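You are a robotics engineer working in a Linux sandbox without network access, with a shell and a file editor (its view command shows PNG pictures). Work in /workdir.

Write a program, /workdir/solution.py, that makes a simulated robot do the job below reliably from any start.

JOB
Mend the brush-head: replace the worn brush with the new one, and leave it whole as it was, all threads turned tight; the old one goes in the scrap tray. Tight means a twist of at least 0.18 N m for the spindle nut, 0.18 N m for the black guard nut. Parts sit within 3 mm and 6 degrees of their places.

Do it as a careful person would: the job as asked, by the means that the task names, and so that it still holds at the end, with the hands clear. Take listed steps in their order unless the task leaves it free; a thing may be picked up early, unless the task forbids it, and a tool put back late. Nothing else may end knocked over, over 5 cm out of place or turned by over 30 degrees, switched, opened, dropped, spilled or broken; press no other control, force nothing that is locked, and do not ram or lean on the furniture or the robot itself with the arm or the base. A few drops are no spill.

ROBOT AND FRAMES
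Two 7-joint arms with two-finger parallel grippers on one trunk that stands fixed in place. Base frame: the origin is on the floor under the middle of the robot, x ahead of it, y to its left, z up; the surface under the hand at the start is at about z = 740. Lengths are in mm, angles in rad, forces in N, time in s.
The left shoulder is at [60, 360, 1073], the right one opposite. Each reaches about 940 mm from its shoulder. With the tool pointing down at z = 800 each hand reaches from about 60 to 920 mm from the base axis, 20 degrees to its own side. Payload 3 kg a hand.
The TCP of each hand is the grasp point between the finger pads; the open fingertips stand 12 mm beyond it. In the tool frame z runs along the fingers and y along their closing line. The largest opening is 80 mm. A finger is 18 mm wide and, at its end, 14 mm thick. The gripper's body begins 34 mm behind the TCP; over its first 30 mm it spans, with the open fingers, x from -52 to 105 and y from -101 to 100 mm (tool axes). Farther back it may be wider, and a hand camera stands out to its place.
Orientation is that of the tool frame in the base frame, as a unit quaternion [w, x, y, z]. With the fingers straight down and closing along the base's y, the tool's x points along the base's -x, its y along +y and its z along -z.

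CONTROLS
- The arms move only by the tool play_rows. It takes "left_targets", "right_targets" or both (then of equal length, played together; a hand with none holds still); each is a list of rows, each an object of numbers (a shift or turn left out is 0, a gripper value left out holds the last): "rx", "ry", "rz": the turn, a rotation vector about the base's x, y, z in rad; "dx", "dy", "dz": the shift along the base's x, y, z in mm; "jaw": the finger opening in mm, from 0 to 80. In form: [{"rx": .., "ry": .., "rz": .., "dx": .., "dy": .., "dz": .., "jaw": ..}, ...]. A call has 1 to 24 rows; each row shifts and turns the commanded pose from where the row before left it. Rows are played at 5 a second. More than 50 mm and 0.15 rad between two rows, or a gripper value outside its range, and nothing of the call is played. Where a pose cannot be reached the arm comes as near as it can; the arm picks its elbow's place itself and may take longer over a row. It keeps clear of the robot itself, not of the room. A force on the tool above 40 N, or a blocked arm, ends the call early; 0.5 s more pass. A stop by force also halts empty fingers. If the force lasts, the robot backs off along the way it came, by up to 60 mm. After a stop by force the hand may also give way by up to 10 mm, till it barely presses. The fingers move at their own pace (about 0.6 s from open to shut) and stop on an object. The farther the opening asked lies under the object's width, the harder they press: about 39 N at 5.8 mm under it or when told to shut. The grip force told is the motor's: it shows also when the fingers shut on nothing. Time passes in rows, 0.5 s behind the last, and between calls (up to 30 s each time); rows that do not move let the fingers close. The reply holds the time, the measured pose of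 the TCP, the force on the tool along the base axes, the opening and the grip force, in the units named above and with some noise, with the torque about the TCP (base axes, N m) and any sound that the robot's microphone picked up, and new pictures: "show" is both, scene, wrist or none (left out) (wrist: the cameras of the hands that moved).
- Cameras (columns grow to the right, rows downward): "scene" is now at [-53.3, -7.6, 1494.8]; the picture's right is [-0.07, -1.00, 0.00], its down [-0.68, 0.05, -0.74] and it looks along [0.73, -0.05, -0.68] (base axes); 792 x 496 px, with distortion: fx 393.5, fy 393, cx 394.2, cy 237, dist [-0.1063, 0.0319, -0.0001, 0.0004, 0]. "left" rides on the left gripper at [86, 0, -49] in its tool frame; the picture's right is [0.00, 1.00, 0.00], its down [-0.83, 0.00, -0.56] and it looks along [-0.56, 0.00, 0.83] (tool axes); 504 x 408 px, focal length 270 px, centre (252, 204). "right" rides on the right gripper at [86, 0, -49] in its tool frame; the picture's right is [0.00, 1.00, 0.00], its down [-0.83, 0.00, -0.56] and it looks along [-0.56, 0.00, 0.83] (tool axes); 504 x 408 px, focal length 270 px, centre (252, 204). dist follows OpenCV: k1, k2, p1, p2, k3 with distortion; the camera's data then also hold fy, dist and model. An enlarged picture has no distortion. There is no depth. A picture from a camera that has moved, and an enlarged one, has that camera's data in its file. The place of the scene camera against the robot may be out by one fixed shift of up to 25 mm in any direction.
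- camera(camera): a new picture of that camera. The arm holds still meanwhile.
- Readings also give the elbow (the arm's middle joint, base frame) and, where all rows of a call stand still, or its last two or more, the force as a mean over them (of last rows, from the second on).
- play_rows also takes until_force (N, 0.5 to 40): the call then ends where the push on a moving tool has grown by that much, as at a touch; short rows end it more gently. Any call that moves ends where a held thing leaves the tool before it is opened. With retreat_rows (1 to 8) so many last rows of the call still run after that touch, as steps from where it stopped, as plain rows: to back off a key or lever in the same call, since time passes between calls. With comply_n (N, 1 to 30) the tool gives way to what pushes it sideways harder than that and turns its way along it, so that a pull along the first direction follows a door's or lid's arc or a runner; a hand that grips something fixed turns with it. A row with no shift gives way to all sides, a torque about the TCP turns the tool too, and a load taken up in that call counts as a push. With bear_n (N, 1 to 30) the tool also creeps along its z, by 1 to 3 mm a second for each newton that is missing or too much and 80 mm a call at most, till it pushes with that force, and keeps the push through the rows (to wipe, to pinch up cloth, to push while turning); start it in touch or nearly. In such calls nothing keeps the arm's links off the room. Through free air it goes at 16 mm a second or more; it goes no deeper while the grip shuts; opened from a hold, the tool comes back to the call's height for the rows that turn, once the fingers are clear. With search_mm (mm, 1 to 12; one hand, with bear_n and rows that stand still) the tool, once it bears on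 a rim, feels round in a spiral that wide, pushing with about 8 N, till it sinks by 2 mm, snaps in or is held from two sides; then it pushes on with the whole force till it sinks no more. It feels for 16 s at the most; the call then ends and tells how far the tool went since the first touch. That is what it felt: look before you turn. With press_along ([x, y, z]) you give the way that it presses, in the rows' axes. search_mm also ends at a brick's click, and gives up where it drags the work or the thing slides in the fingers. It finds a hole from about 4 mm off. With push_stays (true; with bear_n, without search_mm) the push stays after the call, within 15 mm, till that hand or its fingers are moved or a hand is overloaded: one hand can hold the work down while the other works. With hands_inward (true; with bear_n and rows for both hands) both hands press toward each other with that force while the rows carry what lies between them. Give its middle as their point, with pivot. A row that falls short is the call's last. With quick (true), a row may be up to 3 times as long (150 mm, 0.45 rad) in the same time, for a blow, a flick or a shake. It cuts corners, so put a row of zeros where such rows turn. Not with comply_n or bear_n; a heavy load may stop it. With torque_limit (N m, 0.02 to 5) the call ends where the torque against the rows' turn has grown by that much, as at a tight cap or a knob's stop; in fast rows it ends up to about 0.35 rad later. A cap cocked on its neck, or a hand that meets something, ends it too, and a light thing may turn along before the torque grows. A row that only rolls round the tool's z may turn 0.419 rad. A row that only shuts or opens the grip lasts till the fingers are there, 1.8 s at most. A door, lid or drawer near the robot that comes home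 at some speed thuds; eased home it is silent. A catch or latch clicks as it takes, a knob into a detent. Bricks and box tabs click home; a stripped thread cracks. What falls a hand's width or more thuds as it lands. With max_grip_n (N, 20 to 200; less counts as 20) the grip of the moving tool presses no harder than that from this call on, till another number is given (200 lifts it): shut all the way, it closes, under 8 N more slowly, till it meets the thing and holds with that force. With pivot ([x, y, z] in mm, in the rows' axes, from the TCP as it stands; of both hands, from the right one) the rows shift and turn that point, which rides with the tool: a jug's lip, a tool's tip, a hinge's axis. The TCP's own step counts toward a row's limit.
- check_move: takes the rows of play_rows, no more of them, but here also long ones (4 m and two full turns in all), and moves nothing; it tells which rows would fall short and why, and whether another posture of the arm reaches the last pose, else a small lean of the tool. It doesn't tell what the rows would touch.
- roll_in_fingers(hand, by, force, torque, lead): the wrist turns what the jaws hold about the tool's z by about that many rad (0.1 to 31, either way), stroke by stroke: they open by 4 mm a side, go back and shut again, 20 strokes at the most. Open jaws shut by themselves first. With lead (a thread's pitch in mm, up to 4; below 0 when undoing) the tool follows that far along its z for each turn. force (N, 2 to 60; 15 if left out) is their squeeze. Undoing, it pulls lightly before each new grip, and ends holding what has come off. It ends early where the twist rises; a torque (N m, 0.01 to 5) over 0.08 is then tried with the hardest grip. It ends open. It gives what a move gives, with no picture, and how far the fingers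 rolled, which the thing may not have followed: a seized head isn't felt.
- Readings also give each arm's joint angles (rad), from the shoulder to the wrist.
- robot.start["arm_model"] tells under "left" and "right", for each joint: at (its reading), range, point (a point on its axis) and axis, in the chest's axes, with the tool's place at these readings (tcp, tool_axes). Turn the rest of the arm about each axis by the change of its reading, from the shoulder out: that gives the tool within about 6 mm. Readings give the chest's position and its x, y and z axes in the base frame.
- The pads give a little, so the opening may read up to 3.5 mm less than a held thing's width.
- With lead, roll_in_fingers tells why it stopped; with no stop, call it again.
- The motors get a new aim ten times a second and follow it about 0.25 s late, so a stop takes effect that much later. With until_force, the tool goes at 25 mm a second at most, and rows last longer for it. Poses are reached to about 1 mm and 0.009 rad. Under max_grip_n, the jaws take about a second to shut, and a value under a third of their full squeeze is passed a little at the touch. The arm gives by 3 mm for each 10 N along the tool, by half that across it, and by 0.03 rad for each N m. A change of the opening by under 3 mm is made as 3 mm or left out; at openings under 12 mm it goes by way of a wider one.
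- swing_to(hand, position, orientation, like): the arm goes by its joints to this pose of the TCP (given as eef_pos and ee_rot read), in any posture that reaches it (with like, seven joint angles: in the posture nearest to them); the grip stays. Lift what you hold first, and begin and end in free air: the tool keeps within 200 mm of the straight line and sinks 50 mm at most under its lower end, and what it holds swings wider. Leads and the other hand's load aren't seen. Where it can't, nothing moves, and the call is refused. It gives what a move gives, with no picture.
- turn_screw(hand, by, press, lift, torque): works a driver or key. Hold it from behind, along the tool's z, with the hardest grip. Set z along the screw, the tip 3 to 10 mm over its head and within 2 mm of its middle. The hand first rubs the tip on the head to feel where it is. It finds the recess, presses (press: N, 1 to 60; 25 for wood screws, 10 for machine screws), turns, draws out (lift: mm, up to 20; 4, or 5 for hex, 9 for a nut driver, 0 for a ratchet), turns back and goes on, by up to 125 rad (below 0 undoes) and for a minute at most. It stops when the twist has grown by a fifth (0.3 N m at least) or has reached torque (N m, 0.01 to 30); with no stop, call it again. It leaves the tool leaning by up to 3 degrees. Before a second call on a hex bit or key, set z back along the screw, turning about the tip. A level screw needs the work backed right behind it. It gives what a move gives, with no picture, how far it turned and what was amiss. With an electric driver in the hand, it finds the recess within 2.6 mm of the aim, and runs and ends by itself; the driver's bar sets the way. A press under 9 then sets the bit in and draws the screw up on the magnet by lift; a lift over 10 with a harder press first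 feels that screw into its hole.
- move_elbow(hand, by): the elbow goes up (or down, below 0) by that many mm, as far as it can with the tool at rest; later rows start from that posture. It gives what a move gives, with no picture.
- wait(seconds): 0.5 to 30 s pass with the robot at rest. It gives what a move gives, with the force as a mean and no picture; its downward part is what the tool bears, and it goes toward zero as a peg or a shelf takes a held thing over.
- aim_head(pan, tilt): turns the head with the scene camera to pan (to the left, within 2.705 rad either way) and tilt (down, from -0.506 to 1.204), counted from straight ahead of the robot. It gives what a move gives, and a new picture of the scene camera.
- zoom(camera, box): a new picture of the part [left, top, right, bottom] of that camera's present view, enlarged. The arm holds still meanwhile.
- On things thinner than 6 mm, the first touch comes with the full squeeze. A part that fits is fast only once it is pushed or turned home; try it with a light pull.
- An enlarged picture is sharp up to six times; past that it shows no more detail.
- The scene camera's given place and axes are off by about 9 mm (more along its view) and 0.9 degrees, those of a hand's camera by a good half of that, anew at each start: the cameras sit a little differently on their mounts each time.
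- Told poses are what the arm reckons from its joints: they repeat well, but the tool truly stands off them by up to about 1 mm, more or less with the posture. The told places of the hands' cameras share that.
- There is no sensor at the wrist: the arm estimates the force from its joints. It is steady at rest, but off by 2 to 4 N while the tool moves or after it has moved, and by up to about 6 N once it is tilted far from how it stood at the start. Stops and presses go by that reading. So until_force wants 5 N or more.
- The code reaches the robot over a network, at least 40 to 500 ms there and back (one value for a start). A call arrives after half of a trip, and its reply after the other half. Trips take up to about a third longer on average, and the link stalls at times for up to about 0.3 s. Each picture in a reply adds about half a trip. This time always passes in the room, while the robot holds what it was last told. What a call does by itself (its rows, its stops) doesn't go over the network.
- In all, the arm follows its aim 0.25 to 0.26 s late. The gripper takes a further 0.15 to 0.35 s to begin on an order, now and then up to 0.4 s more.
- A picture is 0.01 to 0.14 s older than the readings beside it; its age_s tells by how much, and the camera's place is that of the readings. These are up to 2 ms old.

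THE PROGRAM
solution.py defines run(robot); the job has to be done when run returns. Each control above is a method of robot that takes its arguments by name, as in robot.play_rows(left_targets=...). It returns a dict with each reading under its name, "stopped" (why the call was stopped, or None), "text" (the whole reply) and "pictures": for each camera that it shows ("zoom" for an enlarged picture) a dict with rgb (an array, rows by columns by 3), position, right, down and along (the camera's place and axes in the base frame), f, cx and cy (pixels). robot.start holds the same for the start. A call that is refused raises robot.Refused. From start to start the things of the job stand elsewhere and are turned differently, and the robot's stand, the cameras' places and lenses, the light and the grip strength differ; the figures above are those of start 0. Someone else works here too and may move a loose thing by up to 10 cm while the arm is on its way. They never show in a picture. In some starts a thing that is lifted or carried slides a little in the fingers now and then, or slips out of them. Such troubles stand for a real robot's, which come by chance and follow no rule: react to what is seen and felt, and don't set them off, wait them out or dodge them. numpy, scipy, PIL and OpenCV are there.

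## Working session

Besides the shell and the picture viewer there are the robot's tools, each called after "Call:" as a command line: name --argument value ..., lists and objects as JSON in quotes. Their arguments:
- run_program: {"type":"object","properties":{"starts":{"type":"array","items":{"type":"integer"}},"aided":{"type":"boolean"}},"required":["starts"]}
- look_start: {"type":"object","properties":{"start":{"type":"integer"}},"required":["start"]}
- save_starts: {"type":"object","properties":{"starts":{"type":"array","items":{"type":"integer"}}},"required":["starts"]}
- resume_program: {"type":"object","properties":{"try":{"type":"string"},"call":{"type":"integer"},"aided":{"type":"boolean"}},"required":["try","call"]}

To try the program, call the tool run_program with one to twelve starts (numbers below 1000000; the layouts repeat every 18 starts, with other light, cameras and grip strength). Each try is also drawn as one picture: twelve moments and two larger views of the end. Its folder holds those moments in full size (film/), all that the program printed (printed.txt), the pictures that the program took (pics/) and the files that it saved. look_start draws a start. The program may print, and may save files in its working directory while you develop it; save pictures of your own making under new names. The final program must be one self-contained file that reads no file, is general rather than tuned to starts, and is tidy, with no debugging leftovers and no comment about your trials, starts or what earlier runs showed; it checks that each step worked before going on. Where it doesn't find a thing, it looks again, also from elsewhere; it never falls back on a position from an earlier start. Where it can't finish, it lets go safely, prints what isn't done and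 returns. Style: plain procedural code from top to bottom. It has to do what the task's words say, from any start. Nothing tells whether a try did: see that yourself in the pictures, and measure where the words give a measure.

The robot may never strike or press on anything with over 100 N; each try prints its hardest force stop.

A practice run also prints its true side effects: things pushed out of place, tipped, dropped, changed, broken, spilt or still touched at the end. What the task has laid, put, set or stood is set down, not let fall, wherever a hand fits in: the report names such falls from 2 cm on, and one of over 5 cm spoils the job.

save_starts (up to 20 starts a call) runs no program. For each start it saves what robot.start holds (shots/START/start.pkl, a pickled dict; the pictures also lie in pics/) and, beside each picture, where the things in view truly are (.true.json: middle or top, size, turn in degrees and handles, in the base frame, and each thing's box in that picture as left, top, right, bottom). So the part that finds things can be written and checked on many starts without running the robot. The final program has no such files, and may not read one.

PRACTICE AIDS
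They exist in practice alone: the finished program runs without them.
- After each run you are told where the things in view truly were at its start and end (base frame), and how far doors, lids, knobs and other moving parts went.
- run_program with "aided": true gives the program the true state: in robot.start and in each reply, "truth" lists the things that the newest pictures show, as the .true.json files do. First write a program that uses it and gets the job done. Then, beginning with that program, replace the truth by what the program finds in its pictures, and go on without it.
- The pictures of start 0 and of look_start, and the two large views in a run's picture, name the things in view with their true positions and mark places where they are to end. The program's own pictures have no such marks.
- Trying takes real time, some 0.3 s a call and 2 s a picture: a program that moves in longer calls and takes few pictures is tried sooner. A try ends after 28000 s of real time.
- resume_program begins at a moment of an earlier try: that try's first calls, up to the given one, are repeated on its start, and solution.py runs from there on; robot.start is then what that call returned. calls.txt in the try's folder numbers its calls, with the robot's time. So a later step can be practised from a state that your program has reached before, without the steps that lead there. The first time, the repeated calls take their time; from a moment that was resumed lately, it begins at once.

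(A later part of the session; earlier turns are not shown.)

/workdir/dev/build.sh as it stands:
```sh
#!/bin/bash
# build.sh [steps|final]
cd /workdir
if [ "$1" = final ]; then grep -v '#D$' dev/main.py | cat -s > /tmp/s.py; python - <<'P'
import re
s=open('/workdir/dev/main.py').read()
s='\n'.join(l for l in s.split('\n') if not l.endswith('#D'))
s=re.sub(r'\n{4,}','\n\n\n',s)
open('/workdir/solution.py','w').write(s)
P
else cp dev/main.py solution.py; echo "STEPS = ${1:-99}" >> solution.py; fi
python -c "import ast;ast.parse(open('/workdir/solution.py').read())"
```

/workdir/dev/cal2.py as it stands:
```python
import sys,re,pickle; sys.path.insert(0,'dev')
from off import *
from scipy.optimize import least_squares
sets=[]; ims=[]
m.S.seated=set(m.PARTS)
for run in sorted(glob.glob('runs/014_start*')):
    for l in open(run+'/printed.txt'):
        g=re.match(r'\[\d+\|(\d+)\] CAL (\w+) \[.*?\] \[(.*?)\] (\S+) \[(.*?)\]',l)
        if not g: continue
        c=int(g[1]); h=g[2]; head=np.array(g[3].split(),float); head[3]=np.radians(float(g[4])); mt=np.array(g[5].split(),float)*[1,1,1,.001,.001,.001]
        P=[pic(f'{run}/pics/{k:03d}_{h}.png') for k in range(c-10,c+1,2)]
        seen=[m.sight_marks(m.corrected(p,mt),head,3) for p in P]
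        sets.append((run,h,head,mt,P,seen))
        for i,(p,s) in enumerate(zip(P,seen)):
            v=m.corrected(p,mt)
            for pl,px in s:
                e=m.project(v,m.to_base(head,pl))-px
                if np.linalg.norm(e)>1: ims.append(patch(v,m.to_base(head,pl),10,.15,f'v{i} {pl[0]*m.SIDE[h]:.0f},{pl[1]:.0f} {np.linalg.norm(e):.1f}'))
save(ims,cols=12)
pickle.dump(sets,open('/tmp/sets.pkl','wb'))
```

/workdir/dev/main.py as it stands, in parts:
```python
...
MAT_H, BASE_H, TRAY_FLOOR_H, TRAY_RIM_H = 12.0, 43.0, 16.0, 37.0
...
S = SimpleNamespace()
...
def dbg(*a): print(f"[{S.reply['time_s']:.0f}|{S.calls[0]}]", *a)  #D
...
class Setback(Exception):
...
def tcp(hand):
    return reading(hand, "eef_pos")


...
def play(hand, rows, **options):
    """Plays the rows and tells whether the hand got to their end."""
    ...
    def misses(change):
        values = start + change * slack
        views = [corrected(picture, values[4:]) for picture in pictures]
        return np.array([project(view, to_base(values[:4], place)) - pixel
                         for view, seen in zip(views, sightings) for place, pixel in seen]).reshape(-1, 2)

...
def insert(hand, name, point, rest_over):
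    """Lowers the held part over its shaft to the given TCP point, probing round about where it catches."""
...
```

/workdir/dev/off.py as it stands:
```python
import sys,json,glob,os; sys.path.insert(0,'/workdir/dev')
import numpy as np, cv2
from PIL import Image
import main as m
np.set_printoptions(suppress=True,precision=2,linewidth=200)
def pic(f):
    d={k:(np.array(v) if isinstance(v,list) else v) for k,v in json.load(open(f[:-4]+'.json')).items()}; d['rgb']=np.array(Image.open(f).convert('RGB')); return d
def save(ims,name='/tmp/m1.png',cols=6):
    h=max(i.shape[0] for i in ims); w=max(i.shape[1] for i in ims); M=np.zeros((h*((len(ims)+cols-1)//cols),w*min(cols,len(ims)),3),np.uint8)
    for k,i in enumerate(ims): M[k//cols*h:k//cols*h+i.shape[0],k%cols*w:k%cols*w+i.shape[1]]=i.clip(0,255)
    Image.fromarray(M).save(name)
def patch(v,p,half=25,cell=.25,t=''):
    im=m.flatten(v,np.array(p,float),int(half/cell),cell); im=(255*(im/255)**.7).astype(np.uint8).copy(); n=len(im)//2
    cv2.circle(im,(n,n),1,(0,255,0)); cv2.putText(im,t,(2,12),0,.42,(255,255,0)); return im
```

View /tmp/m1.png

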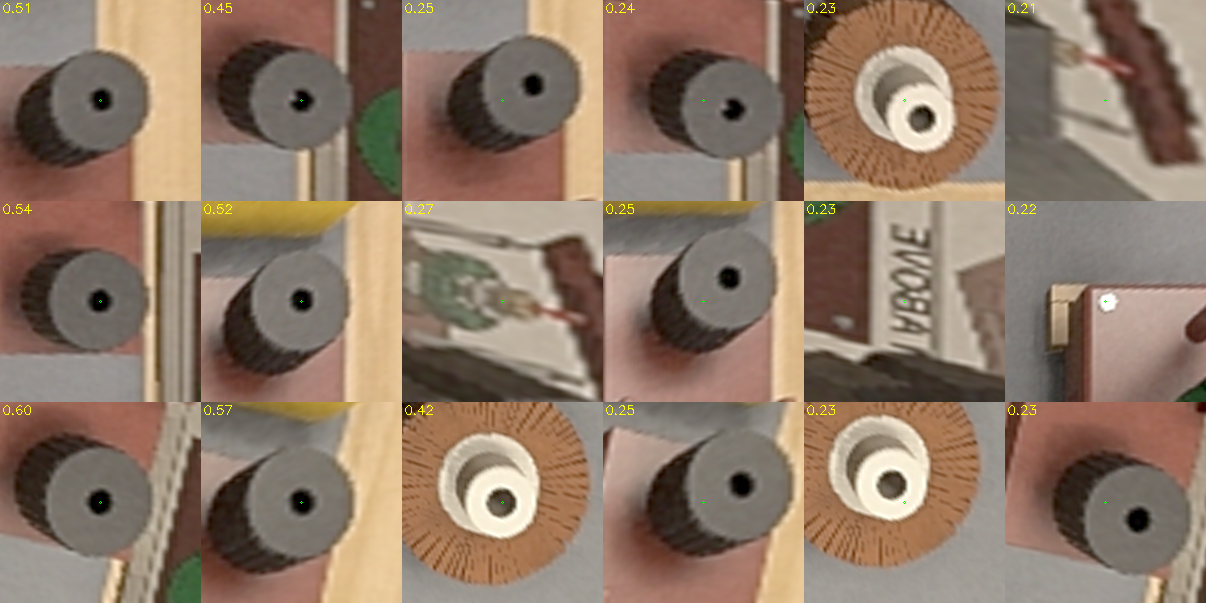

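```bash
cd /workdir; ls runs/014_start1/pics/*.png | xargs -n1 basename | tr '\n' ' '; grep picture runs/014_start1/log.txt | cut -c1-50 | tr '\n' ' '; head -5 runs/014_start1/calls.txt
```

```text
000_left.png 000_right.png 000_scene.png 004_scene.png 006_right.png 009_right.png 011_right.png 014_right.png 016_right.png 019_right.png 021_right.png 025_left.png 028_left.png 030_left.png 033_left.png 035_left.png 038_left.png 042_right.png 046_left.png 049_left.png [6.4|3] picture 0 {'camera': 'scene'} [11.1|5] picture 1 {'camera': 'right'} [13.5|7] picture 2 {'camera': 'right'} [16.3|9] picture 3 {'camera': 'right'} [19.1|11] picture 4 {'camera': 'right'} [21.8|13] picture 5 {'camera': 'right'} [25.1|15] picture 6 {'camera': 'right'} [27.3|17] picture 7 {'camera': 'right'} [38.9|20] picture 8 {'camera': 'left'} [41.0|22] picture 9 {'camera': 'left'} [43.6|24] picture 10 {'camera': 'left'} [46.3|26] picture 11 {'camera': 'left'} [49.7|28] picture 12 {'camera': 'left'} [51.9|30] picture 13 {'camera': 'left'} [61.0|33] picture 14 {'camera': 'right'} [67.7|36] picture 15 {'camera': 'left'} [71.4|38] picture 16 {'camera': 'left'} 1 3.1 s play_rows
2 6.4 s play_rows
3 6.8 s camera
4 11.1 s play_rows
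5 11.5 s camera
```

```bash
cd /workdir; cat >> dev/off.py <<'E'
def picmap(run):
    """call number -> picture file"""
    fs=sorted((f for f in glob.glob(run+'/pics/*.png') if not os.path.basename(f).startswith('000_')),key=lambda f:int(os.path.basename(f).split('_')[0]))
    cs=[int(l.split()[0]) for l in open(run+'/calls.txt') if l.split()[-1] in('camera','aim_head','zoom')]
    return dict(zip(cs[len(cs)-len(fs):],fs))
E
sed -i "s|P=\[pic(f'{run}/pics/{k:03d}_{h}.png') for|P=[pic(picmap(run)[k]) for|" dev/cal2.py; python dev/cal2.py && python /tmp/q.py
```

```text
[ 0.07 -0.68 -0.2   0.  ] 0.47178817091874564
(0, -90.0, -40.7) 12 0.31 | (0, -90.0, 40.7) 8 0.4 | (0, -78.0, 0) 12 0.44 | (0, 78.0, 0) 12 0.38 | (0, 90.0, -40.7) 12 0.31 | (1, -90.0, -40.7) 12 0.4 | (1, -90.0, 40.7) 1 0.45 | (1, -78.0, 0) 5 0.92 | (1, 78.0, 0) 12 0.55 | (1, 90.0, -40.7) 12 0.37 | (2, -78.0, 0) 12 0.53 | (2, 78.0, 0) 12 0.51 | (2, 90.0, -40.7) 12 0.39 | (2, 90.0, 40.7) 12 0.41 | (3, -90.0, 40.7) 12 0.44 | (3, -78.0, 0) 5 0.26 | (3, 78.0, 0) 12 0.46 | (3, 90.0, 40.7) 12 0.35 | (4, -90.0, 40.7) 12 0.23 | (4, 78.0, 0) 12 0.37 | (4, 90.0, 40.7) 12 0.19 | (5, -90.0, 40.7) 12 0.34 | (5, -78.0, 0) 3 0.45 | (5, 78.0, 0) 12 0.44 | (5, 90.0, 40.7) 12 0.34 | [[ 0.08  0.04  0.06  0.1  -0.04  0.03  0.04  0.14  0.04  0.07  0.03  0.08]
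 [ 0.07 -0.04  0.01  0.09 -0.13  0.07 -0.08  0.06  0.03 -0.11 -0.01  0.09]
 [ 0.05  0.07 -0.12  0.05  0.19  0.05  0.04 -0.01  0.07  0.1   0.05  0.12]]
[ 0.06 -0.68 -0.2   0.02] 0.4716147702623888
[[ 0.08  0.05  0.06  0.1  -0.04  0.03  0.04  0.14  0.04  0.07  0.03  0.08]
 [ 0.07 -0.04  0.01  0.09 -0.13  0.07 -0.07  0.05  0.03 -0.11 -0.01  0.09]
 [ 0.05  0.07 -0.12  0.05  0.19  0.05  0.04 -0.01  0.07  0.1   0.05  0.12]]
```

View /tmp/m1.png

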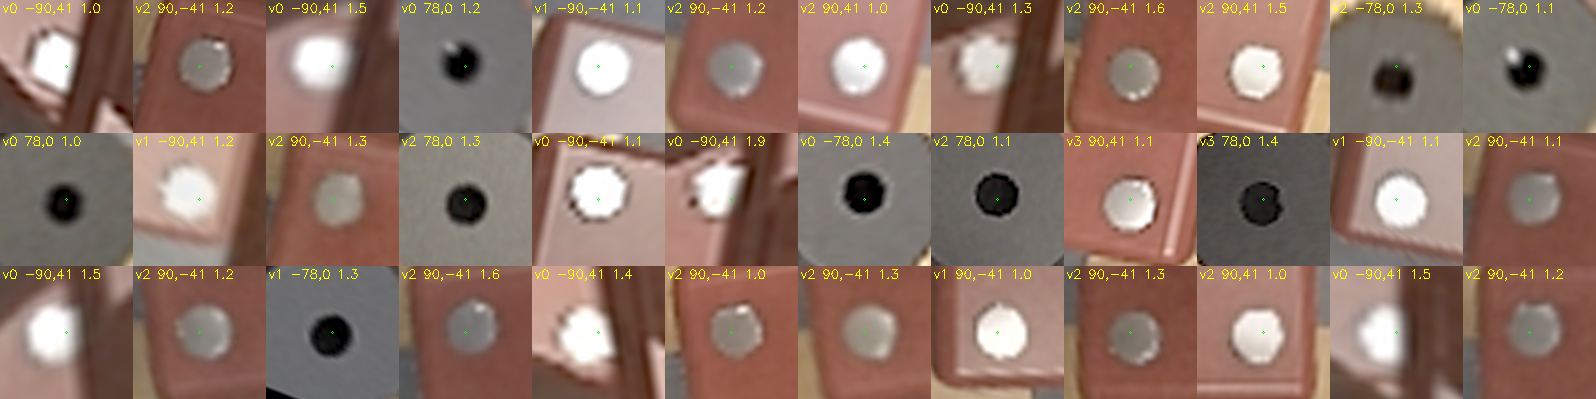

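```bash
cd /workdir; cat > dev/ed.py <<'E'
class Ed:
    def __enter__(s): s.s=open('/workdir/dev/main.py').read(); return s
    def __call__(s,a,b):
        assert s.s.count(a)==1,(s.s.count(a),a); s.s=s.s.replace(a,b)
    def __exit__(s,t,*a):
        if t is None: open('/workdir/dev/main.py','w').write(s.s)
E
python - <<'E'
import sys; sys.path.insert(0,'dev')
from ed import Ed
with Ed() as rep:
    rep('for v in (-40.7, 40.7)]','for v in (-40.0, 40.0)]')
    rep('MAT_H, BASE_H, TRAY_FLOOR_H, TRAY_RIM_H = 12.0, 43.0,','MAT_H, BASE_H, TRAY_FLOOR_H, TRAY_RIM_H = 12.0, 42.8,')
    rep('''    play(hand, [{"jaw": float(gap)}])
''','''    play(hand, [{"jaw": float(gap)}])
    S.aim[hand].point = tcp(hand)
''')
    rep('''def dbg(*a): print(f"[{S.reply['time_s']:.0f}|{S.calls[0]}]", *a)  #D''','''def dbg(*a): S.log.append(f"# [{S.reply['time_s']:.0f}|{S.calls[0]}] " + " ".join(map(str, a)))  #D''')
    rep('''            print(f"Setback: {setback}.")
''','''            print(f"Setback: {setback}.")
            dbg("SETBACK", setback)  #D
''')
    rep('''    dbg("END")  #D''','''    dbg("END"); open("log.txt", "w").write("\\n".join(S.log) + "\\n")  #D''')
    rep('''        dbg("cal", [len(s) for s in sightings], S.head[hand], S.mount[hand] * [1, 1, 1, 1000, 1000, 1000], misses.round(1))  #D
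''','')
    rep('''misses.round(1), true("guard"))''','''np.sqrt(np.mean(misses ** 2)).round(2), misses.max().round(1), true("green"))''')
    rep('''[p for p, _ in seen], misses.round(1))''','''misses.round(1))''')
    rep('''def true(name): return [(t['centre'], t['yaw'], t['tilt']) for t in S.truth if name.split()[-1 if 'nut' in name else 0] in t['name'] and 'centre' in t]  #D''',
'''def true(name): return " ".join(f"T{np.array(t['centre'])}y{t['yaw']:.0f}t{t['tilt']}" for t in S.truth if {'left nut': 'black', 'right nut': 'black', 'guard': 'brush guard'}.get(name, name) in t['name'] and 'centre' in t)  #D''')
E
dev/build.sh
```

```text
(no output)
```

Call:
run_program --starts '[11,4,7,1,13,17]' --aided true

```text
start 11: the program ran to its end; ended at 1362 s after 675 calls; force stops 2, the hardest at 40 N; side effects: none; picture: runs/015_start11/film.png
truly, at the start (base frame, mm): new brush middle [758.0, 248.0, 766.0], turned -128.0 degrees; green brush middle [783.0, 45.0, 840.0], turned -78.0 degrees; steel flange middle [783.0, 45.0, 859.0], turned -78.0 degrees; brush guard middle [783.0, 45.0, 891.0], turned -78.0 degrees; spindle nut middle [783.0, 45.0, 872.0], turned -78.0 degrees; black guard nut middle [766.0, 121.0, 897.0], turned -78.0 degrees; black guard nut middle [799.0, -31.0, 897.0], turned -78.0 degrees; worn brush middle [783.0, 45.0, 800.0], turned -78.0 degrees; scrap tray top [916.0, -212.0, 756.0], turned -78.0 degrees
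truly, at the end (base frame, mm): new brush middle [784.0, 46.0, 800.0], turned -126.0 degrees; green brush middle [784.0, 46.0, 840.0], turned -77.0 degrees; steel flange middle [784.0, 46.0, 859.0], turned -167.0 degrees; brush guard middle [784.0, 47.0, 891.0], turned -78.0 degrees; spindle nut middle [783.0, 46.0, 872.0], turned -26.0 degrees; black guard nut middle [767.0, 122.0, 897.0], turned -112.0 degrees; black guard nut middle [800.0, -30.0, 897.0], turned 0.0 degrees; worn brush middle [912.0, -208.0, 770.0], turned -108.0 degrees; scrap tray top [917.0, -212.0, 756.0], turned -78.0 degrees
Setback: the spindle nut has shifted in the fingers.
Setback: the left nut has shifted in the fingers.
Setback: the left nut has shifted in the fingers.
The brush-head is mended.

start 4: the program ran to its end; ended at 948 s after 509 calls; force stops 0; side effects: none; picture: runs/015_start4/film.png
truly, at the start (base frame, mm): new brush middle [762.0, 113.0, 766.0], turned 149.0 degrees; green brush middle [691.0, -112.0, 840.0], turned -100.0 degrees; steel flange middle [691.0, -112.0, 859.0], turned -100.0 degrees; brush guard middle [691.0, -112.0, 891.0], turned -100.0 degrees; spindle nut middle [691.0, -112.0, 872.0], turned -100.0 degrees; black guard nut middle [704.0, -35.0, 897.0], turned -100.0 degrees; black guard nut middle [678.0, -188.0, 897.0], turned -100.0 degrees; worn brush middle [691.0, -112.0, 800.0], turned -100.0 degrees; scrap tray top [718.0, -400.0, 756.0], turned -100.0 degrees; polisher gearbox middle [691.0, -112.0, 826.0], turned -100.0 degrees; polisher kit board middle [696.0, -112.0, 751.0], turned -100.0 degrees
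truly, at the end (base frame, mm): new brush middle [691.0, -112.0, 800.0], turned 138.0 degrees; green brush middle [692.0, -111.0, 840.0], turned -100.0 degrees; steel flange middle [691.0, -112.0, 859.0], turned -9.0 degrees; brush guard middle [693.0, -111.0, 891.0], turned -100.0 degrees; spindle nut middle [692.0, -111.0, 872.0], turned -34.0 degrees; black guard nut middle [705.0, -34.0, 897.0], turned -131.0 degrees; black guard nut middle [679.0, -188.0, 897.0], turned -130.0 degrees; worn brush middle [711.0, -394.0, 770.0], turned -121.0 degrees; scrap tray top [719.0, -400.0, 756.0], turned -100.0 degrees; scrap tray middle [719.0, -400.0, 764.0], turned -100.0 degrees
The brush-head is mended.

start 7: the program ran to its end; ended at 666 s after 362 calls; force stops 3, the hardest at 58 N; side effects: none; picture: runs/015_start7/film.png
truly, at the start (base frame, mm): new brush middle [651.0, 370.0, 766.0], turned -140.0 degrees; green brush middle [625.0, 72.0, 840.0], turned -90.0 degrees; steel flange middle [625.0, 72.0, 859.0], turned -90.0 degrees; brush guard middle [625.0, 72.0, 891.0], turned -90.0 degrees; spindle nut middle [625.0, 72.0, 872.0], turned -90.0 degrees; black guard nut middle [626.0, 150.0, 897.0], turned -90.0 degrees; black guard nut middle [625.0, -6.0, 897.0], turned -90.0 degrees; worn brush middle [625.0, 72.0, 800.0], turned -90.0 degrees; scrap tray top [699.0, -208.0, 756.0], turned -90.0 degrees; scrap tray middle [699.0, -208.0, 764.0], turned -90.0 degrees; polisher gearbox middle [625.0, 72.0, 826.0], turned -90.0 degrees
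truly, at the end (base frame, mm): new brush middle [627.0, 74.0, 800.0], turned -170.0 degrees; green brush middle [628.0, 74.0, 840.0], turned -90.0 degrees; steel flange middle [628.0, 74.0, 859.0], turned -178.0 degrees; brush guard middle [347.0, 74.0, 747.0], turned -90.0 degrees; spindle nut middle [422.0, 124.0, 747.0], turned -158.0 degrees; black guard nut middle [421.0, 204.0, 747.0], turned 22.0 degrees; black guard nut middle [411.0, -61.0, 747.0], turned 157.0 degrees; worn brush middle [694.0, -202.0, 770.0], turned -105.0 degrees; scrap tray top [700.0, -207.0, 756.0], turned -90.0 degrees
Setback: the spindle nut has shifted in the fingers.
Setback: the spindle nut has shifted in the fingers.
Setback: the spindle nut has shifted in the fingers.
Gave up because the spindle nut has shifted in the fingers. Not done: fit the spindle nut; fit the guard; fit the right nut; fit the left nut.

start 1: the program ran to its end; ended at 827 s after 392 calls; force stops 0; side effects: none; picture: runs/015_start1/film.png
truly, at the start (base frame, mm): new brush middle [756.0, 250.0, 766.0], turned -7.0 degrees; green brush middle [762.0, 11.0, 840.0], turned -76.0 degrees; steel flange middle [762.0, 11.0, 859.0], turned -76.0 degrees; brush guard middle [762.0, 11.0, 891.0], turned -76.0 degrees; spindle nut middle [762.0, 11.0, 872.0], turned -76.0 degrees; black guard nut middle [743.0, 87.0, 897.0], turned -76.0 degrees; black guard nut middle [780.0, -65.0, 897.0], turned -76.0 degrees; worn brush middle [762.0, 11.0, 800.0], turned -76.0 degrees; scrap tray top [901.0, -243.0, 756.0], turned -76.0 degrees; polisher gearbox middle [762.0, 11.0, 826.0], turned -76.0 degrees
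truly, at the end (base frame, mm): new brush middle [761.0, 10.0, 800.0], turned -7.0 degrees; green brush middle [762.0, 11.0, 840.0], turned -76.0 degrees; steel flange middle [762.0, 10.0, 859.0], turned -166.0 degrees; brush guard middle [490.0, -56.0, 747.0], turned -77.0 degrees; spindle nut middle [551.0, 10.0, 747.0], turned 139.0 degrees; black guard nut middle [533.0, 87.0, 747.0], turned 37.0 degrees; black guard nut middle [586.0, -170.0, 747.0], turned 82.0 degrees; worn brush middle [894.0, -239.0, 770.0], turned -110.0 degrees; scrap tray top [901.0, -243.0, 756.0], turned -76.0 degrees
Setback: the new brush has shifted in the fingers.
Setback: the spacer has shifted in the fingers.
Setback: the spindle nut has shifted in the fingers.
Setback: the spindle nut has shifted in the fingers.
Setback: the spindle nut has shifted in the fingers.
Gave up because the spindle nut has shifted in the fingers. Not done: fit the spindle nut; fit the guard; fit the right nut; fit the left nut.

start 13: the program ran to its end; ended at 1096 s after 556 calls; force stops 0; side effects: none; picture: runs/015_start13/film.png
truly, at the start (base frame, mm): new brush middle [715.0, 243.0, 766.0], turned 99.0 degrees; green brush middle [720.0, 75.0, 840.0], turned -83.0 degrees; steel flange middle [720.0, 75.0, 859.0], turned -83.0 degrees; brush guard middle [720.0, 75.0, 891.0], turned -83.0 degrees; spindle nut middle [720.0, 75.0, 872.0], turned -83.0 degrees; black guard nut middle [711.0, 152.0, 897.0], turned -83.0 degrees; black guard nut middle [729.0, -3.0, 897.0], turned -83.0 degrees; worn brush middle [720.0, 75.0, 800.0], turned -83.0 degrees; scrap tray top [827.0, -195.0, 756.0], turned -83.0 degrees; polisher gearbox middle [720.0, 75.0,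 826.0], turned -83.0 degrees; brush-head leaflet middle [964.0, 314.0, 873.0], turned -83.0 degrees
truly, at the end (base frame, mm): new brush middle [720.0, 74.0, 800.0], turned 118.0 degrees; green brush middle [720.0, 74.0, 840.0], turned -83.0 degrees; steel flange middle [720.0, 74.0, 859.0], turned 97.0 degrees; brush guard middle [720.0, 75.0, 891.0], turned -83.0 degrees; spindle nut middle [720.0, 74.0, 872.0], turned 59.0 degrees; black guard nut middle [711.0, 152.0, 897.0], turned 54.0 degrees; black guard nut middle [729.0, -3.0, 897.0], turned -120.0 degrees; worn brush middle [822.0, -193.0, 770.0], turned -106.0 degrees; scrap tray top [827.0, -195.0, 756.0], turned -83.0 degrees
Setback: the spacer has shifted in the fingers.
Setback: the flange has shifted in the fingers.
The brush-head is mended.

start 17: the program ran to its end; ended at 534 s after 248 calls; force stops 1, the hardest at 65 N; side effects: none; picture: runs/015_start17/film.png
truly, at the start (base frame, mm): new brush middle [731.0, 111.0, 766.0], turned 128.0 degrees; green brush middle [651.0, -61.0, 840.0], turned -97.0 degrees; steel flange middle [651.0, -61.0, 859.0], turned -97.0 degrees; brush guard middle [651.0, -61.0, 891.0], turned -97.0 degrees; spindle nut middle [651.0, -61.0, 872.0], turned -97.0 degrees; black guard nut middle [662.0, 16.0, 897.0], turned -97.0 degrees; black guard nut middle [641.0, -138.0, 897.0], turned -97.0 degrees; worn brush middle [651.0, -61.0, 800.0], turned -97.0 degrees; scrap tray top [690.0, -348.0, 756.0], turned -97.0 degrees; scrap tray middle [690.0, -348.0, 764.0], turned -97.0 degrees; brush-head leaflet middle [947.0, 144.0, 873.0], turned -98.0 degrees
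truly, at the end (base frame, mm): new brush middle [731.0, 111.0, 766.0], turned 128.0 degrees; blue spacer middle [521.0, -146.0, 758.0], turned -108.0 degrees; green brush middle [548.0, -48.0, 766.0], turned -97.0 degrees; steel flange middle [438.0, -79.0, 745.0], turned -7.0 degrees; brush guard middle [374.0, -26.0, 747.0], turned -97.0 degrees; spindle nut middle [455.0, 16.0, 747.0], turned 150.0 degrees; black guard nut middle [466.0, 92.0, 747.0], turned 16.0 degrees; black guard nut middle [422.0, -166.0, 747.0], turned 59.0 degrees; worn brush middle [683.0, -344.0, 770.0], turned -116.0 degrees; scrap tray top [690.0, -349.0, 756.0], turned -97.0 degrees; scrap tray middle [690.0, -349.0, 764.0], turned -97.0 degrees
Setback: the left hand was held up: stopped in row 4 (left hand): the force on the tool passed its limit at 65 N (the readings are from after the stop); the commanded pose is now the measured one.
Setback: the left hand was held up: out of reach.
Setback: the left hand was held up: out of reach.
Gave up because the left hand was held up: out of reach. Not done: fit the new brush; fit the spacer; fit the green brush; fit the flange; fit the spindle nut; fit the guard; fit the right nut; fit the left nut.
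```

```bash
cd /workdir; cp dev/main.py dev/main_v1.py; for s in 11 7 17; do echo == $s; grep -n -B2 -A1 "passed its limit" runs/015_start$s/log.txt | cut -c1-330; done
```

```text
== 11
738-[1217.8|596] l n=8  at [-129.92 -204.77  209.77] e=[ 0.24 -0.03 -0.23] yaw=-78 lean=0 eR=[-4.  1. 18.] F=[ 0.8 -0.2 -0.7] Tz=0.08 w=25.3 g=32.6 q=[ 0.59  0.16 -0.16  2.21  0.04  0.78 -0.93]  
739-[1219.5|597] l n=6  at [-129.25 -205.43   33.87] e=[-0.26 -0.83 -0.13] yaw=-78 lean=0 eR=[-6. -1. 16.] F=[0.1 0.  0.4] Tz=0.13 w=25.3 g=32.9 q=[ 0.58  0.55 -0.13  2.2   0.18  0.4  -1.03]  
740:[1221.2|598] l n=6 {'until_force': 6} at [-129.81 -205.2    13.97] e=[-0.16 -0.23  7.97] yaw=-78 lean=0 eR=[-4.  1. 16.] F=[-1.1 -0.7  0.8] Tz=0.05 w=25.3 g=33.6 q=[ 0.57  0.59 -0.11  2.19  0.19  0.37 -1.04] stopped in row 6 (left hand): the force on the tool passed its limit at 40 N (the readings are from after the  
741-# [1221|598] set down left nut [-0.16 -0.23 -0.03]
--
762-[1243.7|613] l n=8  at [-129.94 -205.11  209.07] e=[-0.1  -0.09 -0.93] yaw=-78 lean=0 eR=[0. 0. 6.] F=[-1.3  0.1  0.4] Tz=0.04 w=25.3 g=32.6 q=[ 0.84  0.17 -0.41  2.21  0.1   0.78 -0.98]  
763-[1245.5|614] l n=6  at [-130.62 -204.96   34.17] e=[-0.1   0.61  0.17] yaw=-78 lean=0 eR=[ 0. -3.  6.] F=[-1.4 -0.1 -0.4] Tz=0.08 w=25.3 g=33.2 q=[ 0.78  0.57 -0.3   2.19  0.39  0.43 -1.19]  
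764:[1247.1|615] l n=6 {'until_force': 6} at [-128.99 -205.01   14.27] e=[ 0.2  -0.99  8.27] yaw=-78 lean=0 eR=[0. 0. 4.] F=[-0.6 -0.3 -0.1] Tz=0.07 w=25.3 g=33.4 q=[ 0.75  0.62 -0.27  2.17  0.41  0.4  -1.2 ] stopped in row 6 (left hand): the force on the tool passed its limit at 40 N (the readings are from after the  
765-# [1247|615] set down left nut [ 0.2  -0.99  0.27]
== 7
95-[146.4|81] l n=11  at [-129.76 -205.3   209.85] e=[-0.3  -0.24 -0.15] yaw=-90 lean=0 eR=[0. 3. 5.] F=[ 0.9 -0.2  1.3] Tz=-0.08 w=25.3 g=33.8 q=[ 0.77 -0.28 -0.37  2.71 -0.16  0.7  -1.04]  
96-[148.3|82] l n=6  at [-130.16 -205.     34.55] e=[0.   0.16 0.55] yaw=-90 lean=0 eR=[ 0.  0. -2.] F=[ 0.1 -0.1  1.9] Tz=0.01 w=25.3 g=33.6 q=[ 0.68  0.31 -0.18  2.69  0.37  0.15 -1.45]  
97:[150.0|83] l n=6 {'until_force': 6} at [-130.16 -205.3    13.85] e=[-0.3   0.16  7.85] yaw=-90 lean=0 eR=[ 0.  3. -2.] F=[ 0.  -2.1  1.4] Tz=0.0 w=25.3 g=34.6 q=[ 0.61  0.38 -0.11  2.67  0.41  0.1  -1.48] stopped in row 6 (left hand): the force on the tool passed its limit at 40 N (the readings are from after the  
98-# [150|83] set down left nut [-0.3   0.16 -0.15]
--
162-[265.3|137] l n=7  at [   0.2  -278.62  210.15] e=[ 1.38 -0.2   0.15] yaw=-90 lean=0 eR=[0. 6. 3.] F=[-2.2 -1.1 -1.2] Tz=-0.11 w=47.9 g=34.1 q=[ 0.47 -0.24  0.33  2.67  0.12  0.7  -0.88]  
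163-[267.1|138] l n=6  at [   1.2  -279.72   32.55] e=[ 0.28 -1.2  -0.45] yaw=-90 lean=0 eR=[-1.  4.  3.] F=[-0.7  0.3 -0.4] Tz=-0.06 w=47.9 g=34.6 q=[ 0.54  0.33  0.18  2.65 -0.32  0.17 -0.56]  
164:[269.0|139] l n=6 {'until_force': 6} at [  -0.7  -279.83   11.85] e=[0.18 0.7  6.85] yaw=-90 lean=0 eR=[0. 6. 3.] F=[ 0.7 -1.4 -0.9] Tz=0.01 w=47.9 g=33.7 q=[ 0.59  0.4   0.12  2.64 -0.36  0.12 -0.52] stopped in row 6 (left hand): the force on the tool passed its limit at 58 N (the readings are from after the  
165-# [269|139] set down guard [ 0.18  0.7  -1.15]
--
463-[656.5|357] l n=8  at [ -49.06 -204.47  209.55] e=[ 0.52 -0.95 -0.45] yaw=-90 lean=0 eR=[ 0.  3. 10.] F=[-0.6 -0.5 -0.7] Tz=-0.06 w=29.1 g=34.0 q=[ 2.11 -1.41 -1.38  2.47 -1.31  1.56 -0.12]  
464-[658.4|358] l n=6  at [ -50.95 -205.79   33.75] e=[-0.78  0.95  0.25] yaw=-90 lean=0 eR=[0. 3. 1.] F=[ 0.3 -0.1  1. ] Tz=-0.13 w=29.1 g=34.5 q=[ 2.19 -1.41 -1.84  2.46 -1.68  1.28 -0.08]  
465:[660.1|359] l n=6 {'until_force': 6} at [ -49.55 -205.88   13.65] e=[-0.88 -0.45  8.15] yaw=-90 lean=0 eR=[0. 3. 1.] F=[-0.1 -0.9 -0.7] Tz=0.03 w=29.1 g=34.5 q=[ 2.21 -1.43 -1.89  2.44 -1.72  1.25 -0.07] stopped in row 6 (left hand): the force on the tool passed its limit at 40 N (the readings are from after the  
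466-# [660|359] set down spindle nut [-0.88 -0.45  0.15]
== 17
292-[511.4|238] r n=22  at [ 430.57 -146.22  360.19] e=[ 0.3 -0.2  0.4] yaw=0 lean=0 eR=[ 6. -2. -6.] F=[ 0.2 -0.3 -0.3] Tz=0.05 w=48.1 g=0.1 q=[-0.79 -0.52  0.46  2.45  0.25  1.17 -0.48]  
293-[517.1|239] l n=21  at [-180.43   56.99  210.34] e=[ 0.27 -0.66  0.34] yaw=-157 lean=45 eR=[ 3.  1. -2.] F=[0.5 1.9 0.1] Tz=-0.21 w=68.3 g=0.1 q=[ 0.4   0.5   0.01  1.82 -1.23  0.57 -1.35]  
294:[518.9|240] l n=4  at [-181.71   57.53  103.34] e=[0.97 0.54 8.84] yaw=-157 lean=45 eR=[-2.  3. -4.] F=[-0.4  2.3  0.5] Tz=-0.22 w=68.3 g=0.0 q=[ 0.44  0.7  -0.05  1.75 -1.4   0.5  -1.12] stopped in row 4 (left hand): the force on the tool passed its limit at 65 N (the readings are from after the  
295:# [519|240] SETBACK the left hand was held up: stopped in row 4 (left hand): the force on the tool passed its limit at 65 N (the readings are from after the stop); the commanded pose is now the measured one
296-[520.5|241] l n=4  at [-181.67   57.23  209.84] e=[-0.3   0.   -0.16] yaw=-158 lean=45 eR=[ 3. -0.  2.] F=[-0.1  0.4 -0.5] Tz=-0.17 w=68.3 g=0.0 q=[ 0.4   0.5   0.01  1.82 -1.22  0.57 -1.35]  
```

```bash
cd /workdir; for s in 11 4 7 1 13; do echo == $s; grep "in hand" runs/015_start$s/log.txt | cut -c1-170; done
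```

```text
== 11
# [603|295] in hand new brush 0.72 [0.51 0.22 0.  ] 28.2 T[758. 250. 766.]y-128t0 [758.1 250.1 783.4]
# [606|297] in hand new brush 0.7 [0.58 0.71 0.  ] 28.2 T[783.  47. 931.]y-128t0 [782.8  47.5 948.6]
# [649|320] in hand spacer 0.64 [ 1.03 -0.08  0.  ] 27.2 T[ 777. -113.  758.]y-77t0 [ 776.3 -113.4  765.4]
# [675|332] in hand spacer 0.63 [-0.66  0.19  0.  ] 25.9 T[689. -76. 758.]y13t0 [688.2 -76.2 769.3]
# [679|334] in hand spacer 0.56 [-1.    0.51  0.  ] 25.9 T[783.  45. 939.]y13t0 [781.9  45.2 950.3]
# [698|347] in hand green brush 0.74 [-0.35  0.21  0.  ] 29.4 T[682.  23. 766.]y-78t0 [681.2  23.7 782.9]
# [701|349] in hand green brush 0.71 [-0.4   0.41  0.  ] 29.4 T[783.  46. 932.]y-78t0 [781.7  46.  948.6]
# [726|365] in hand flange 0.66 [0.37 0.09 0.  ] 26.2 T[587. -43. 746.]y-167t0 [586.9 -42.4 755.3]
# [729|367] in hand flange 0.63 [ 0.96 -0.45  0.  ] 26.2 T[782.  45. 939.]y-167t0 [781.9  45.9 948.3]
# [752|383] in hand spindle nut 0.64 [-2.16  0.17  0.  ] 29.4 T[571.  52. 747.]y35t0 [572.2  52.4 753.3]
# [755|385] in hand spindle nut 0.6 [-1.35 -0.28  0.  ] 29.4 T[782.  46. 945.]y35t1 [783.2  46.6 950.6]
# [777|400] in hand spindle nut 0.63 [-1.59  0.11  0.  ] 29.1 T[571.  53. 747.]y-55t0 [571.7  53.4 753.6]
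# [781|402] in hand spindle nut 0.59 [-1.84 -0.22  0.  ] 29.1 T[783.  47. 944.]y-55t0 [783.4  48.1 949.9]
# [890|456] in hand guard 0.56 [-0.39  1.54  0.  ] 47.7 T[509. -14. 747.]y-78t0 [508.8 -14.  753. ]
# [894|458] in hand guard 0.52 [0.02 1.36 0.  ] 47.7 T[782.  46. 944.]y-78t0 [782.3  45.8 949.1]
# [915|472] in hand right nut 0.62 [-0.47  0.12  0.  ] 26.6 T[554. 127. 747.]y36t0 T[ 599. -131.  747.]y47t0 [ 599.6 -131.8  756. ]
# [920|474] in hand right nut 0.54 [-0.95  0.53  0.  ] 26.6 T[554. 127. 747.]y36t0 T[799. -31. 941.]y-43t0 [799.  -31.  950.7]
# [1211|593] in hand left nut 0.61 [-0.38  0.12  0.  ] 25.3 T[554. 127. 747.]y36t0 T[800. -30. 897.]y0t0 [554.  127.1 753.7]
# [1215|595] in hand left nut 0.58 [-1.21 -0.53  0.  ] 25.3 T[767. 121. 944.]y36t0 T[800. -30. 897.]y0t0 [767.5 122.5 950.5]
# [1237|610] in hand left nut 0.62 [-0.36  0.3   0.  ] 25.3 T[555. 129. 747.]y-54t0 T[800. -30. 897.]y0t0 [555.5 129.7 753.6]
# [1241|612] in hand left nut 0.55 [-1.64  0.11  0.  ] 25.3 T[767. 122. 943.]y-55t0 T[800. -30. 897.]y0t0 [767.3 122.7 950.3]
# [1263|627] in hand left nut 0.68 [3.07 0.38 0.  ] 25.6 T[556. 130. 747.]y-145t0 T[800. -30. 897.]y0t0 [555.4 130.  752.5]
# [1266|629] in hand left nut 0.62 [3.22 0.02 0.  ] 25.6 T[767. 123. 944.]y-145t0 T[800. -30. 897.]y0t0 [766.4 123.4 949.2]
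== 4
# [458|245] in hand new brush 0.68 [-0.35  0.3   0.  ] 28.1 T[762. 114. 766.]y148t0 [761.2 113.3 785.4]
# [462|247] in hand new brush 0.63 [-0.53 -0.13  0.  ] 28.1 T[ 691. -112.  931.]y138t0 [ 689.5 -112.1  950. ]
# [491|262] in hand spacer 0.7 [ 0.51 -0.01  0.  ] 27.1 T[ 558. -190.  758.]y-110t0 [ 558.7 -190.9  768.4]
# [495|264] in hand spacer 0.6 [ 0.58 -0.31  0.  ] 27.1 T[ 692. -112.  940.]y-100t0 [ 692.1 -112.5  949.9]
# [513|277] in hand green brush 0.71 [-0.19 -0.13  0.  ] 29.0 T[590. -93. 766.]y-100t0 [589.6 -93.5 785.1]
# [516|279] in hand green brush 0.65 [-0.59  0.49  0.  ] 29.0 T[ 692. -111.  931.]y-100t0 [ 691.5 -111.1  950.3]
# [543|295] in hand flange 0.62 [-1.72 -0.18  0.  ] 26.1 T[ 477. -121.  746.]y-9t0 [ 477.5 -121.2  756.6]
# [547|297] in hand flange 0.57 [-2.19  0.25  0.  ] 26.1 T[ 692. -112.  939.]y-9t0 [ 692.  -112.5  950. ]
# [570|313] in hand spindle nut 0.7 [ 0.17 -0.02  0.  ] 29.4 T[498. -28. 747.]y148t0 [498.2 -27.7 753.4]
# [573|315] in hand spindle nut 0.66 [-0.34 -0.17  0.  ] 29.4 T[ 691. -113.  944.]y148t0 [ 690.8 -112.7  950.3]
# [684|369] in hand guard 0.61 [0.35 0.55 0.  ] 47.9 T[416. -64. 747.]y-100t0 [415.9 -64.7 753. ]
# [688|371] in hand guard 0.54 [0.3  0.75 0.  ] 47.9 T[ 691. -112.  944.]y-100t0 [ 690.9 -112.9  950.3]
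# [710|387] in hand right nut 0.62 [-1.81  0.14  0.  ] 25.4 T[511.  51. 747.]y47t0 T[ 456. -207.  747.]y58t0 [ 457.  -207.2  754.5]
# [713|389] in hand right nut 0.59 [-2.23  0.29  0.  ] 25.4 T[511.  51. 747.]y47t0 T[ 677. -189.  942.]y58t0 [ 677.6 -189.3  950.2]
# [833|449] in hand left nut 0.68 [ 0.73 -0.13  0.  ] 26.7 T[511.  52. 747.]y47t0 T[ 678. -188.  897.]y-129t0 [511.   51.3 753.3]
# [837|451] in hand left nut 0.66 [ 1.3  -0.37  0.  ] 26.7 T[704. -34. 943.]y47t0 T[ 678. -188.  897.]y-129t0 [704.1 -33.6 949.3]
== 7
# [493|253] in hand new brush 0.71 [0.13 0.32 0.  ] 28.9 T[652. 371. 766.]y-140t0 [652.2 371.  785.4]
# [497|255] in hand new brush 0.67 [-0.73  0.27  0.  ] 28.9 T[628.  73. 931.]y-170t0 [628.   73.2 950.9]
# [517|268] in hand spacer 0.66 [0.68 0.11 0.  ] 26.9 T[508. -26. 758.]y-90t0 [509.5 -26.3 769.4]
# [520|270] in hand spacer 0.57 [0.78 0.12 0.  ] 26.9 T[628.  74. 940.]y-90t0 [629.7  74.  951.2]
# [539|284] in hand green brush 0.72 [-0.4   0.23  0.  ] 29.1 T[523.  75. 766.]y-90t0 [523.   74.6 784.7]
# [543|286] in hand green brush 0.68 [-0.58 -0.11  0.  ] 29.1 T[627.  74. 931.]y-90t0 [626.6  73.1 949.9]
# [569|302] in hand flange 0.63 [-1.3  -0.28  0.  ] 26.2 T[418.  31. 746.]y-178t1 [418.1  30.9 757.1]
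# [573|304] in hand flange 0.59 [-0.77  0.16  0.  ] 26.2 T[628.  75. 938.]y-178t1 [628.7  74.5 949.7]
# [596|320] in hand spindle nut 0.65 [-1.99  0.05  0.  ] 29.1 T[422. 123. 747.]y112t1 [423.6 123.3 754.8]
# [600|322] in hand spindle nut 0.6 [-3.    0.15  0.  ] 29.1 T[627.  74. 944.]y112t1 [628.5  73.9 951.5]
# [623|337] in hand spindle nut 0.7 [0.5  0.12 0.  ] 29.3 T[423. 126. 747.]y22t0 [423.  126.  753.7]
# [626|339] in hand spindle nut 0.67 [-0.29 -0.46  0.  ] 29.3 T[627.  73. 944.]y22t0 [627.5  74.1 950.8]
# [650|354] in hand spindle nut 0.64 [-0.38  0.22  0.  ] 29.1 T[425. 124. 747.]y-68t0 [424.1 124.3 754.4]
# [654|356] in hand spindle nut 0.63 [-0.79 -0.61  0.  ] 29.1 T[629.  73. 944.]y-68t0 [628.2  73.9 951.1]
== 1
# [570|254] in hand new brush 0.73 [0.   0.31 0.  ] 29.3 T[756. 249. 766.]y-7t0 [756.2 249.1 784.8]
# [574|256] in hand new brush 0.68 [1.1  0.05 0.  ] 29.3 T[761.  10. 931.]y-7t0 [762.1  10.3 950.7]
# [594|268] in hand new brush 0.72 [-1.16 -0.23  0.  ] 29.3 T[635.  93. 766.]y-7t0 [633.7  92.1 785. ]
# [598|270] in hand new brush 0.69 [-1.14 -0.36  0.  ] 29.3 T[762.  10. 931.]y-7t0 [760.9   9.6 950.1]
# [622|283] in hand spacer 0.71 [-0.57 -0.09  0.  ] 27.3 T[ 671. -113.  758.]y-76t0 [ 670.6 -113.5  768. ]
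# [626|285] in hand spacer 0.63 [-0.9  -0.94  0.  ] 27.3 T[762.  12. 939.]y-76t0 [760.7  10.5 949.4]
# [645|297] in hand spacer 0.69 [-0.01  0.04  0.  ] 27.3 T[ 671. -114.  758.]y-76t0 [ 671.1 -114.6  768.4]
# [650|299] in hand spacer 0.61 [-0.66 -0.22  0.  ] 27.3 T[762.  11. 940.]y-76t0 [760.9  10.  949.9]
# [674|313] in hand green brush 0.73 [-0.61  0.15  0.  ] 29.3 T[661. -14. 766.]y-76t0 [660.3 -14.1 784.8]
# [677|315] in hand green brush 0.67 [-0.83  0.02  0.  ] 29.3 T[762.  11. 931.]y-76t0 [761.2  10.9 949.4]
# [708|331] in hand flange 0.66 [-0.15  0.19  0.  ] 26.4 T[568. -83. 746.]y-166t0 [568.1 -82.7 755.8]
# [712|333] in hand flange 0.62 [0.61 0.31 0.  ] 26.4 T[761.  11. 939.]y-166t0 [761.3  10.4 949.2]
# [742|350] in hand spindle nut 0.67 [-1.12  0.07  0.  ] 31.0 T[550.  12. 747.]y50t1 [550.2  11.6 754.1]
# [746|352] in hand spindle nut 0.64 [ 0.11 -0.36  0.  ] 31.0 T[762.  11. 944.]y50t1 [761.5  11.  950.7]
# [774|367] in hand spindle nut 0.67 [-0.49  0.14  0.  ] 31.2 T[550.  11. 747.]y-40t0 [550.4  10.3 753.9]
# [778|369] in hand spindle nut 0.6 [-1.37  0.34  0.  ] 31.2 T[761.  11. 943.]y-40t0 [761.2  10.5 950.6]
# [808|384] in hand spindle nut 0.65 [-1.19 -0.23  0.  ] 31.0 T[551.  11. 747.]y-131t0 [551.4  10.8 754. ]
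# [812|386] in hand spindle nut 0.59 [-2.22  0.11  0.  ] 31.0 T[761.  11. 943.]y-131t0 [761.8  10.7 950.9]
== 13
# [512|253] in hand new brush 0.62 [-1.21  0.14  0.  ] 28.1 T[715. 243. 766.]y98t0 [714.3 241.8 781.8]
# [533|264] in hand new brush 0.69 [0.44 0.41 0.  ] 28.3 T[603. 171. 766.]y128t0 [603.4 171.4 784.4]
# [536|266] in hand new brush 0.66 [0.16 0.49 0.  ] 28.3 T[720.  73. 930.]y118t0 [720.1  72.8 949.3]
# [557|279] in hand spacer 0.68 [0.4  0.49 0.  ] 27.2 T[614. -39. 758.]y-83t0 [614.1 -38.7 767.8]
# [560|281] in hand spacer 0.59 [-0.49 -0.48  0.  ] 27.2 T[720.  74. 940.]y-83t0 [719.5  73.1 949.8]
# [578|293] in hand spacer 0.68 [-1.19  0.41  0.  ] 27.2 T[614. -40. 758.]y-83t0 [612.6 -40.5 768.3]
# [582|295] in hand spacer 0.59 [-1.54 -0.21  0.  ] 27.2 T[721.  74. 940.]y-83t0 [719.2  72.9 950.2]
# [602|309] in hand green brush 0.72 [0.07 0.59 0.  ] 29.3 T[617.  61. 766.]y-83t0 [616.1  60.8 783.4]
# [606|311] in hand green brush 0.7 [ 0.15 -0.    0.  ] 29.3 T[720.  74. 932.]y-83t0 [719.9  73.1 949.4]
# [633|327] in hand flange 0.66 [ 0.62 -0.06  0.  ] 26.3 T[517.   4. 746.]y-173t0 [516.3   4.2 755.5]
# [637|329] in hand flange 0.59 [0.14 0.8  0.  ] 26.3 T[721.  74. 939.]y-173t0 [719.8  73.4 949.3]
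# [662|344] in hand flange 0.66 [0.12 0.13 0.  ] 27.4 T[515.   5. 746.]y97t0 [515.3   4.4 755.4]
# [666|346] in hand flange 0.6 [0.02 0.21 0.  ] 27.4 T[719.  74. 940.]y97t0 [719.3  73.3 949.2]
# [693|362] in hand spindle nut 0.64 [-1.34  0.32  0.  ] 29.3 T[509. 100. 747.]y29t0 [510.  100.2 753.2]
# [696|364] in hand spindle nut 0.54 [-1.61  0.74  0.  ] 29.3 T[719.  74. 943.]y29t0 [718.9  72.9 950.2]
# [819|426] in hand guard 0.58 [-0.27  0.49  0.  ] 47.7 T[441.  41. 747.]y-83t0 [440.6  40.4 752.3]
# [824|428] in hand guard 0.48 [-0.34  0.23  0.  ] 47.7 T[720.  74. 944.]y-83t0 [720.8  73.4 949.3]
# [852|445] in hand right nut 0.62 [-1.39  0.19  0.  ] 25.3 T[501. 181. 747.]y29t0 T[521. -85. 747.]y74t0 [521.6 -85.4 754.5]
# [856|447] in hand right nut 0.55 [-1.03 -0.27  0.  ] 25.3 T[501. 181. 747.]y29t0 T[729.  -5. 943.]y74t0 [728.9  -4.4 950.4]
# [984|508] in hand left nut 0.59 [-2.2   0.06  0.  ] 25.3 T[500. 181. 747.]y29t0 T[729.  -4. 897.]y-120t0 [501.2 181.1 754.2]
# [988|510] in hand left nut 0.55 [-2.49 -0.41  0.  ] 25.3 T[710. 152. 942.]y29t0 T[729.  -4. 897.]y-120t0 [711.3 152.1 949.2]
```

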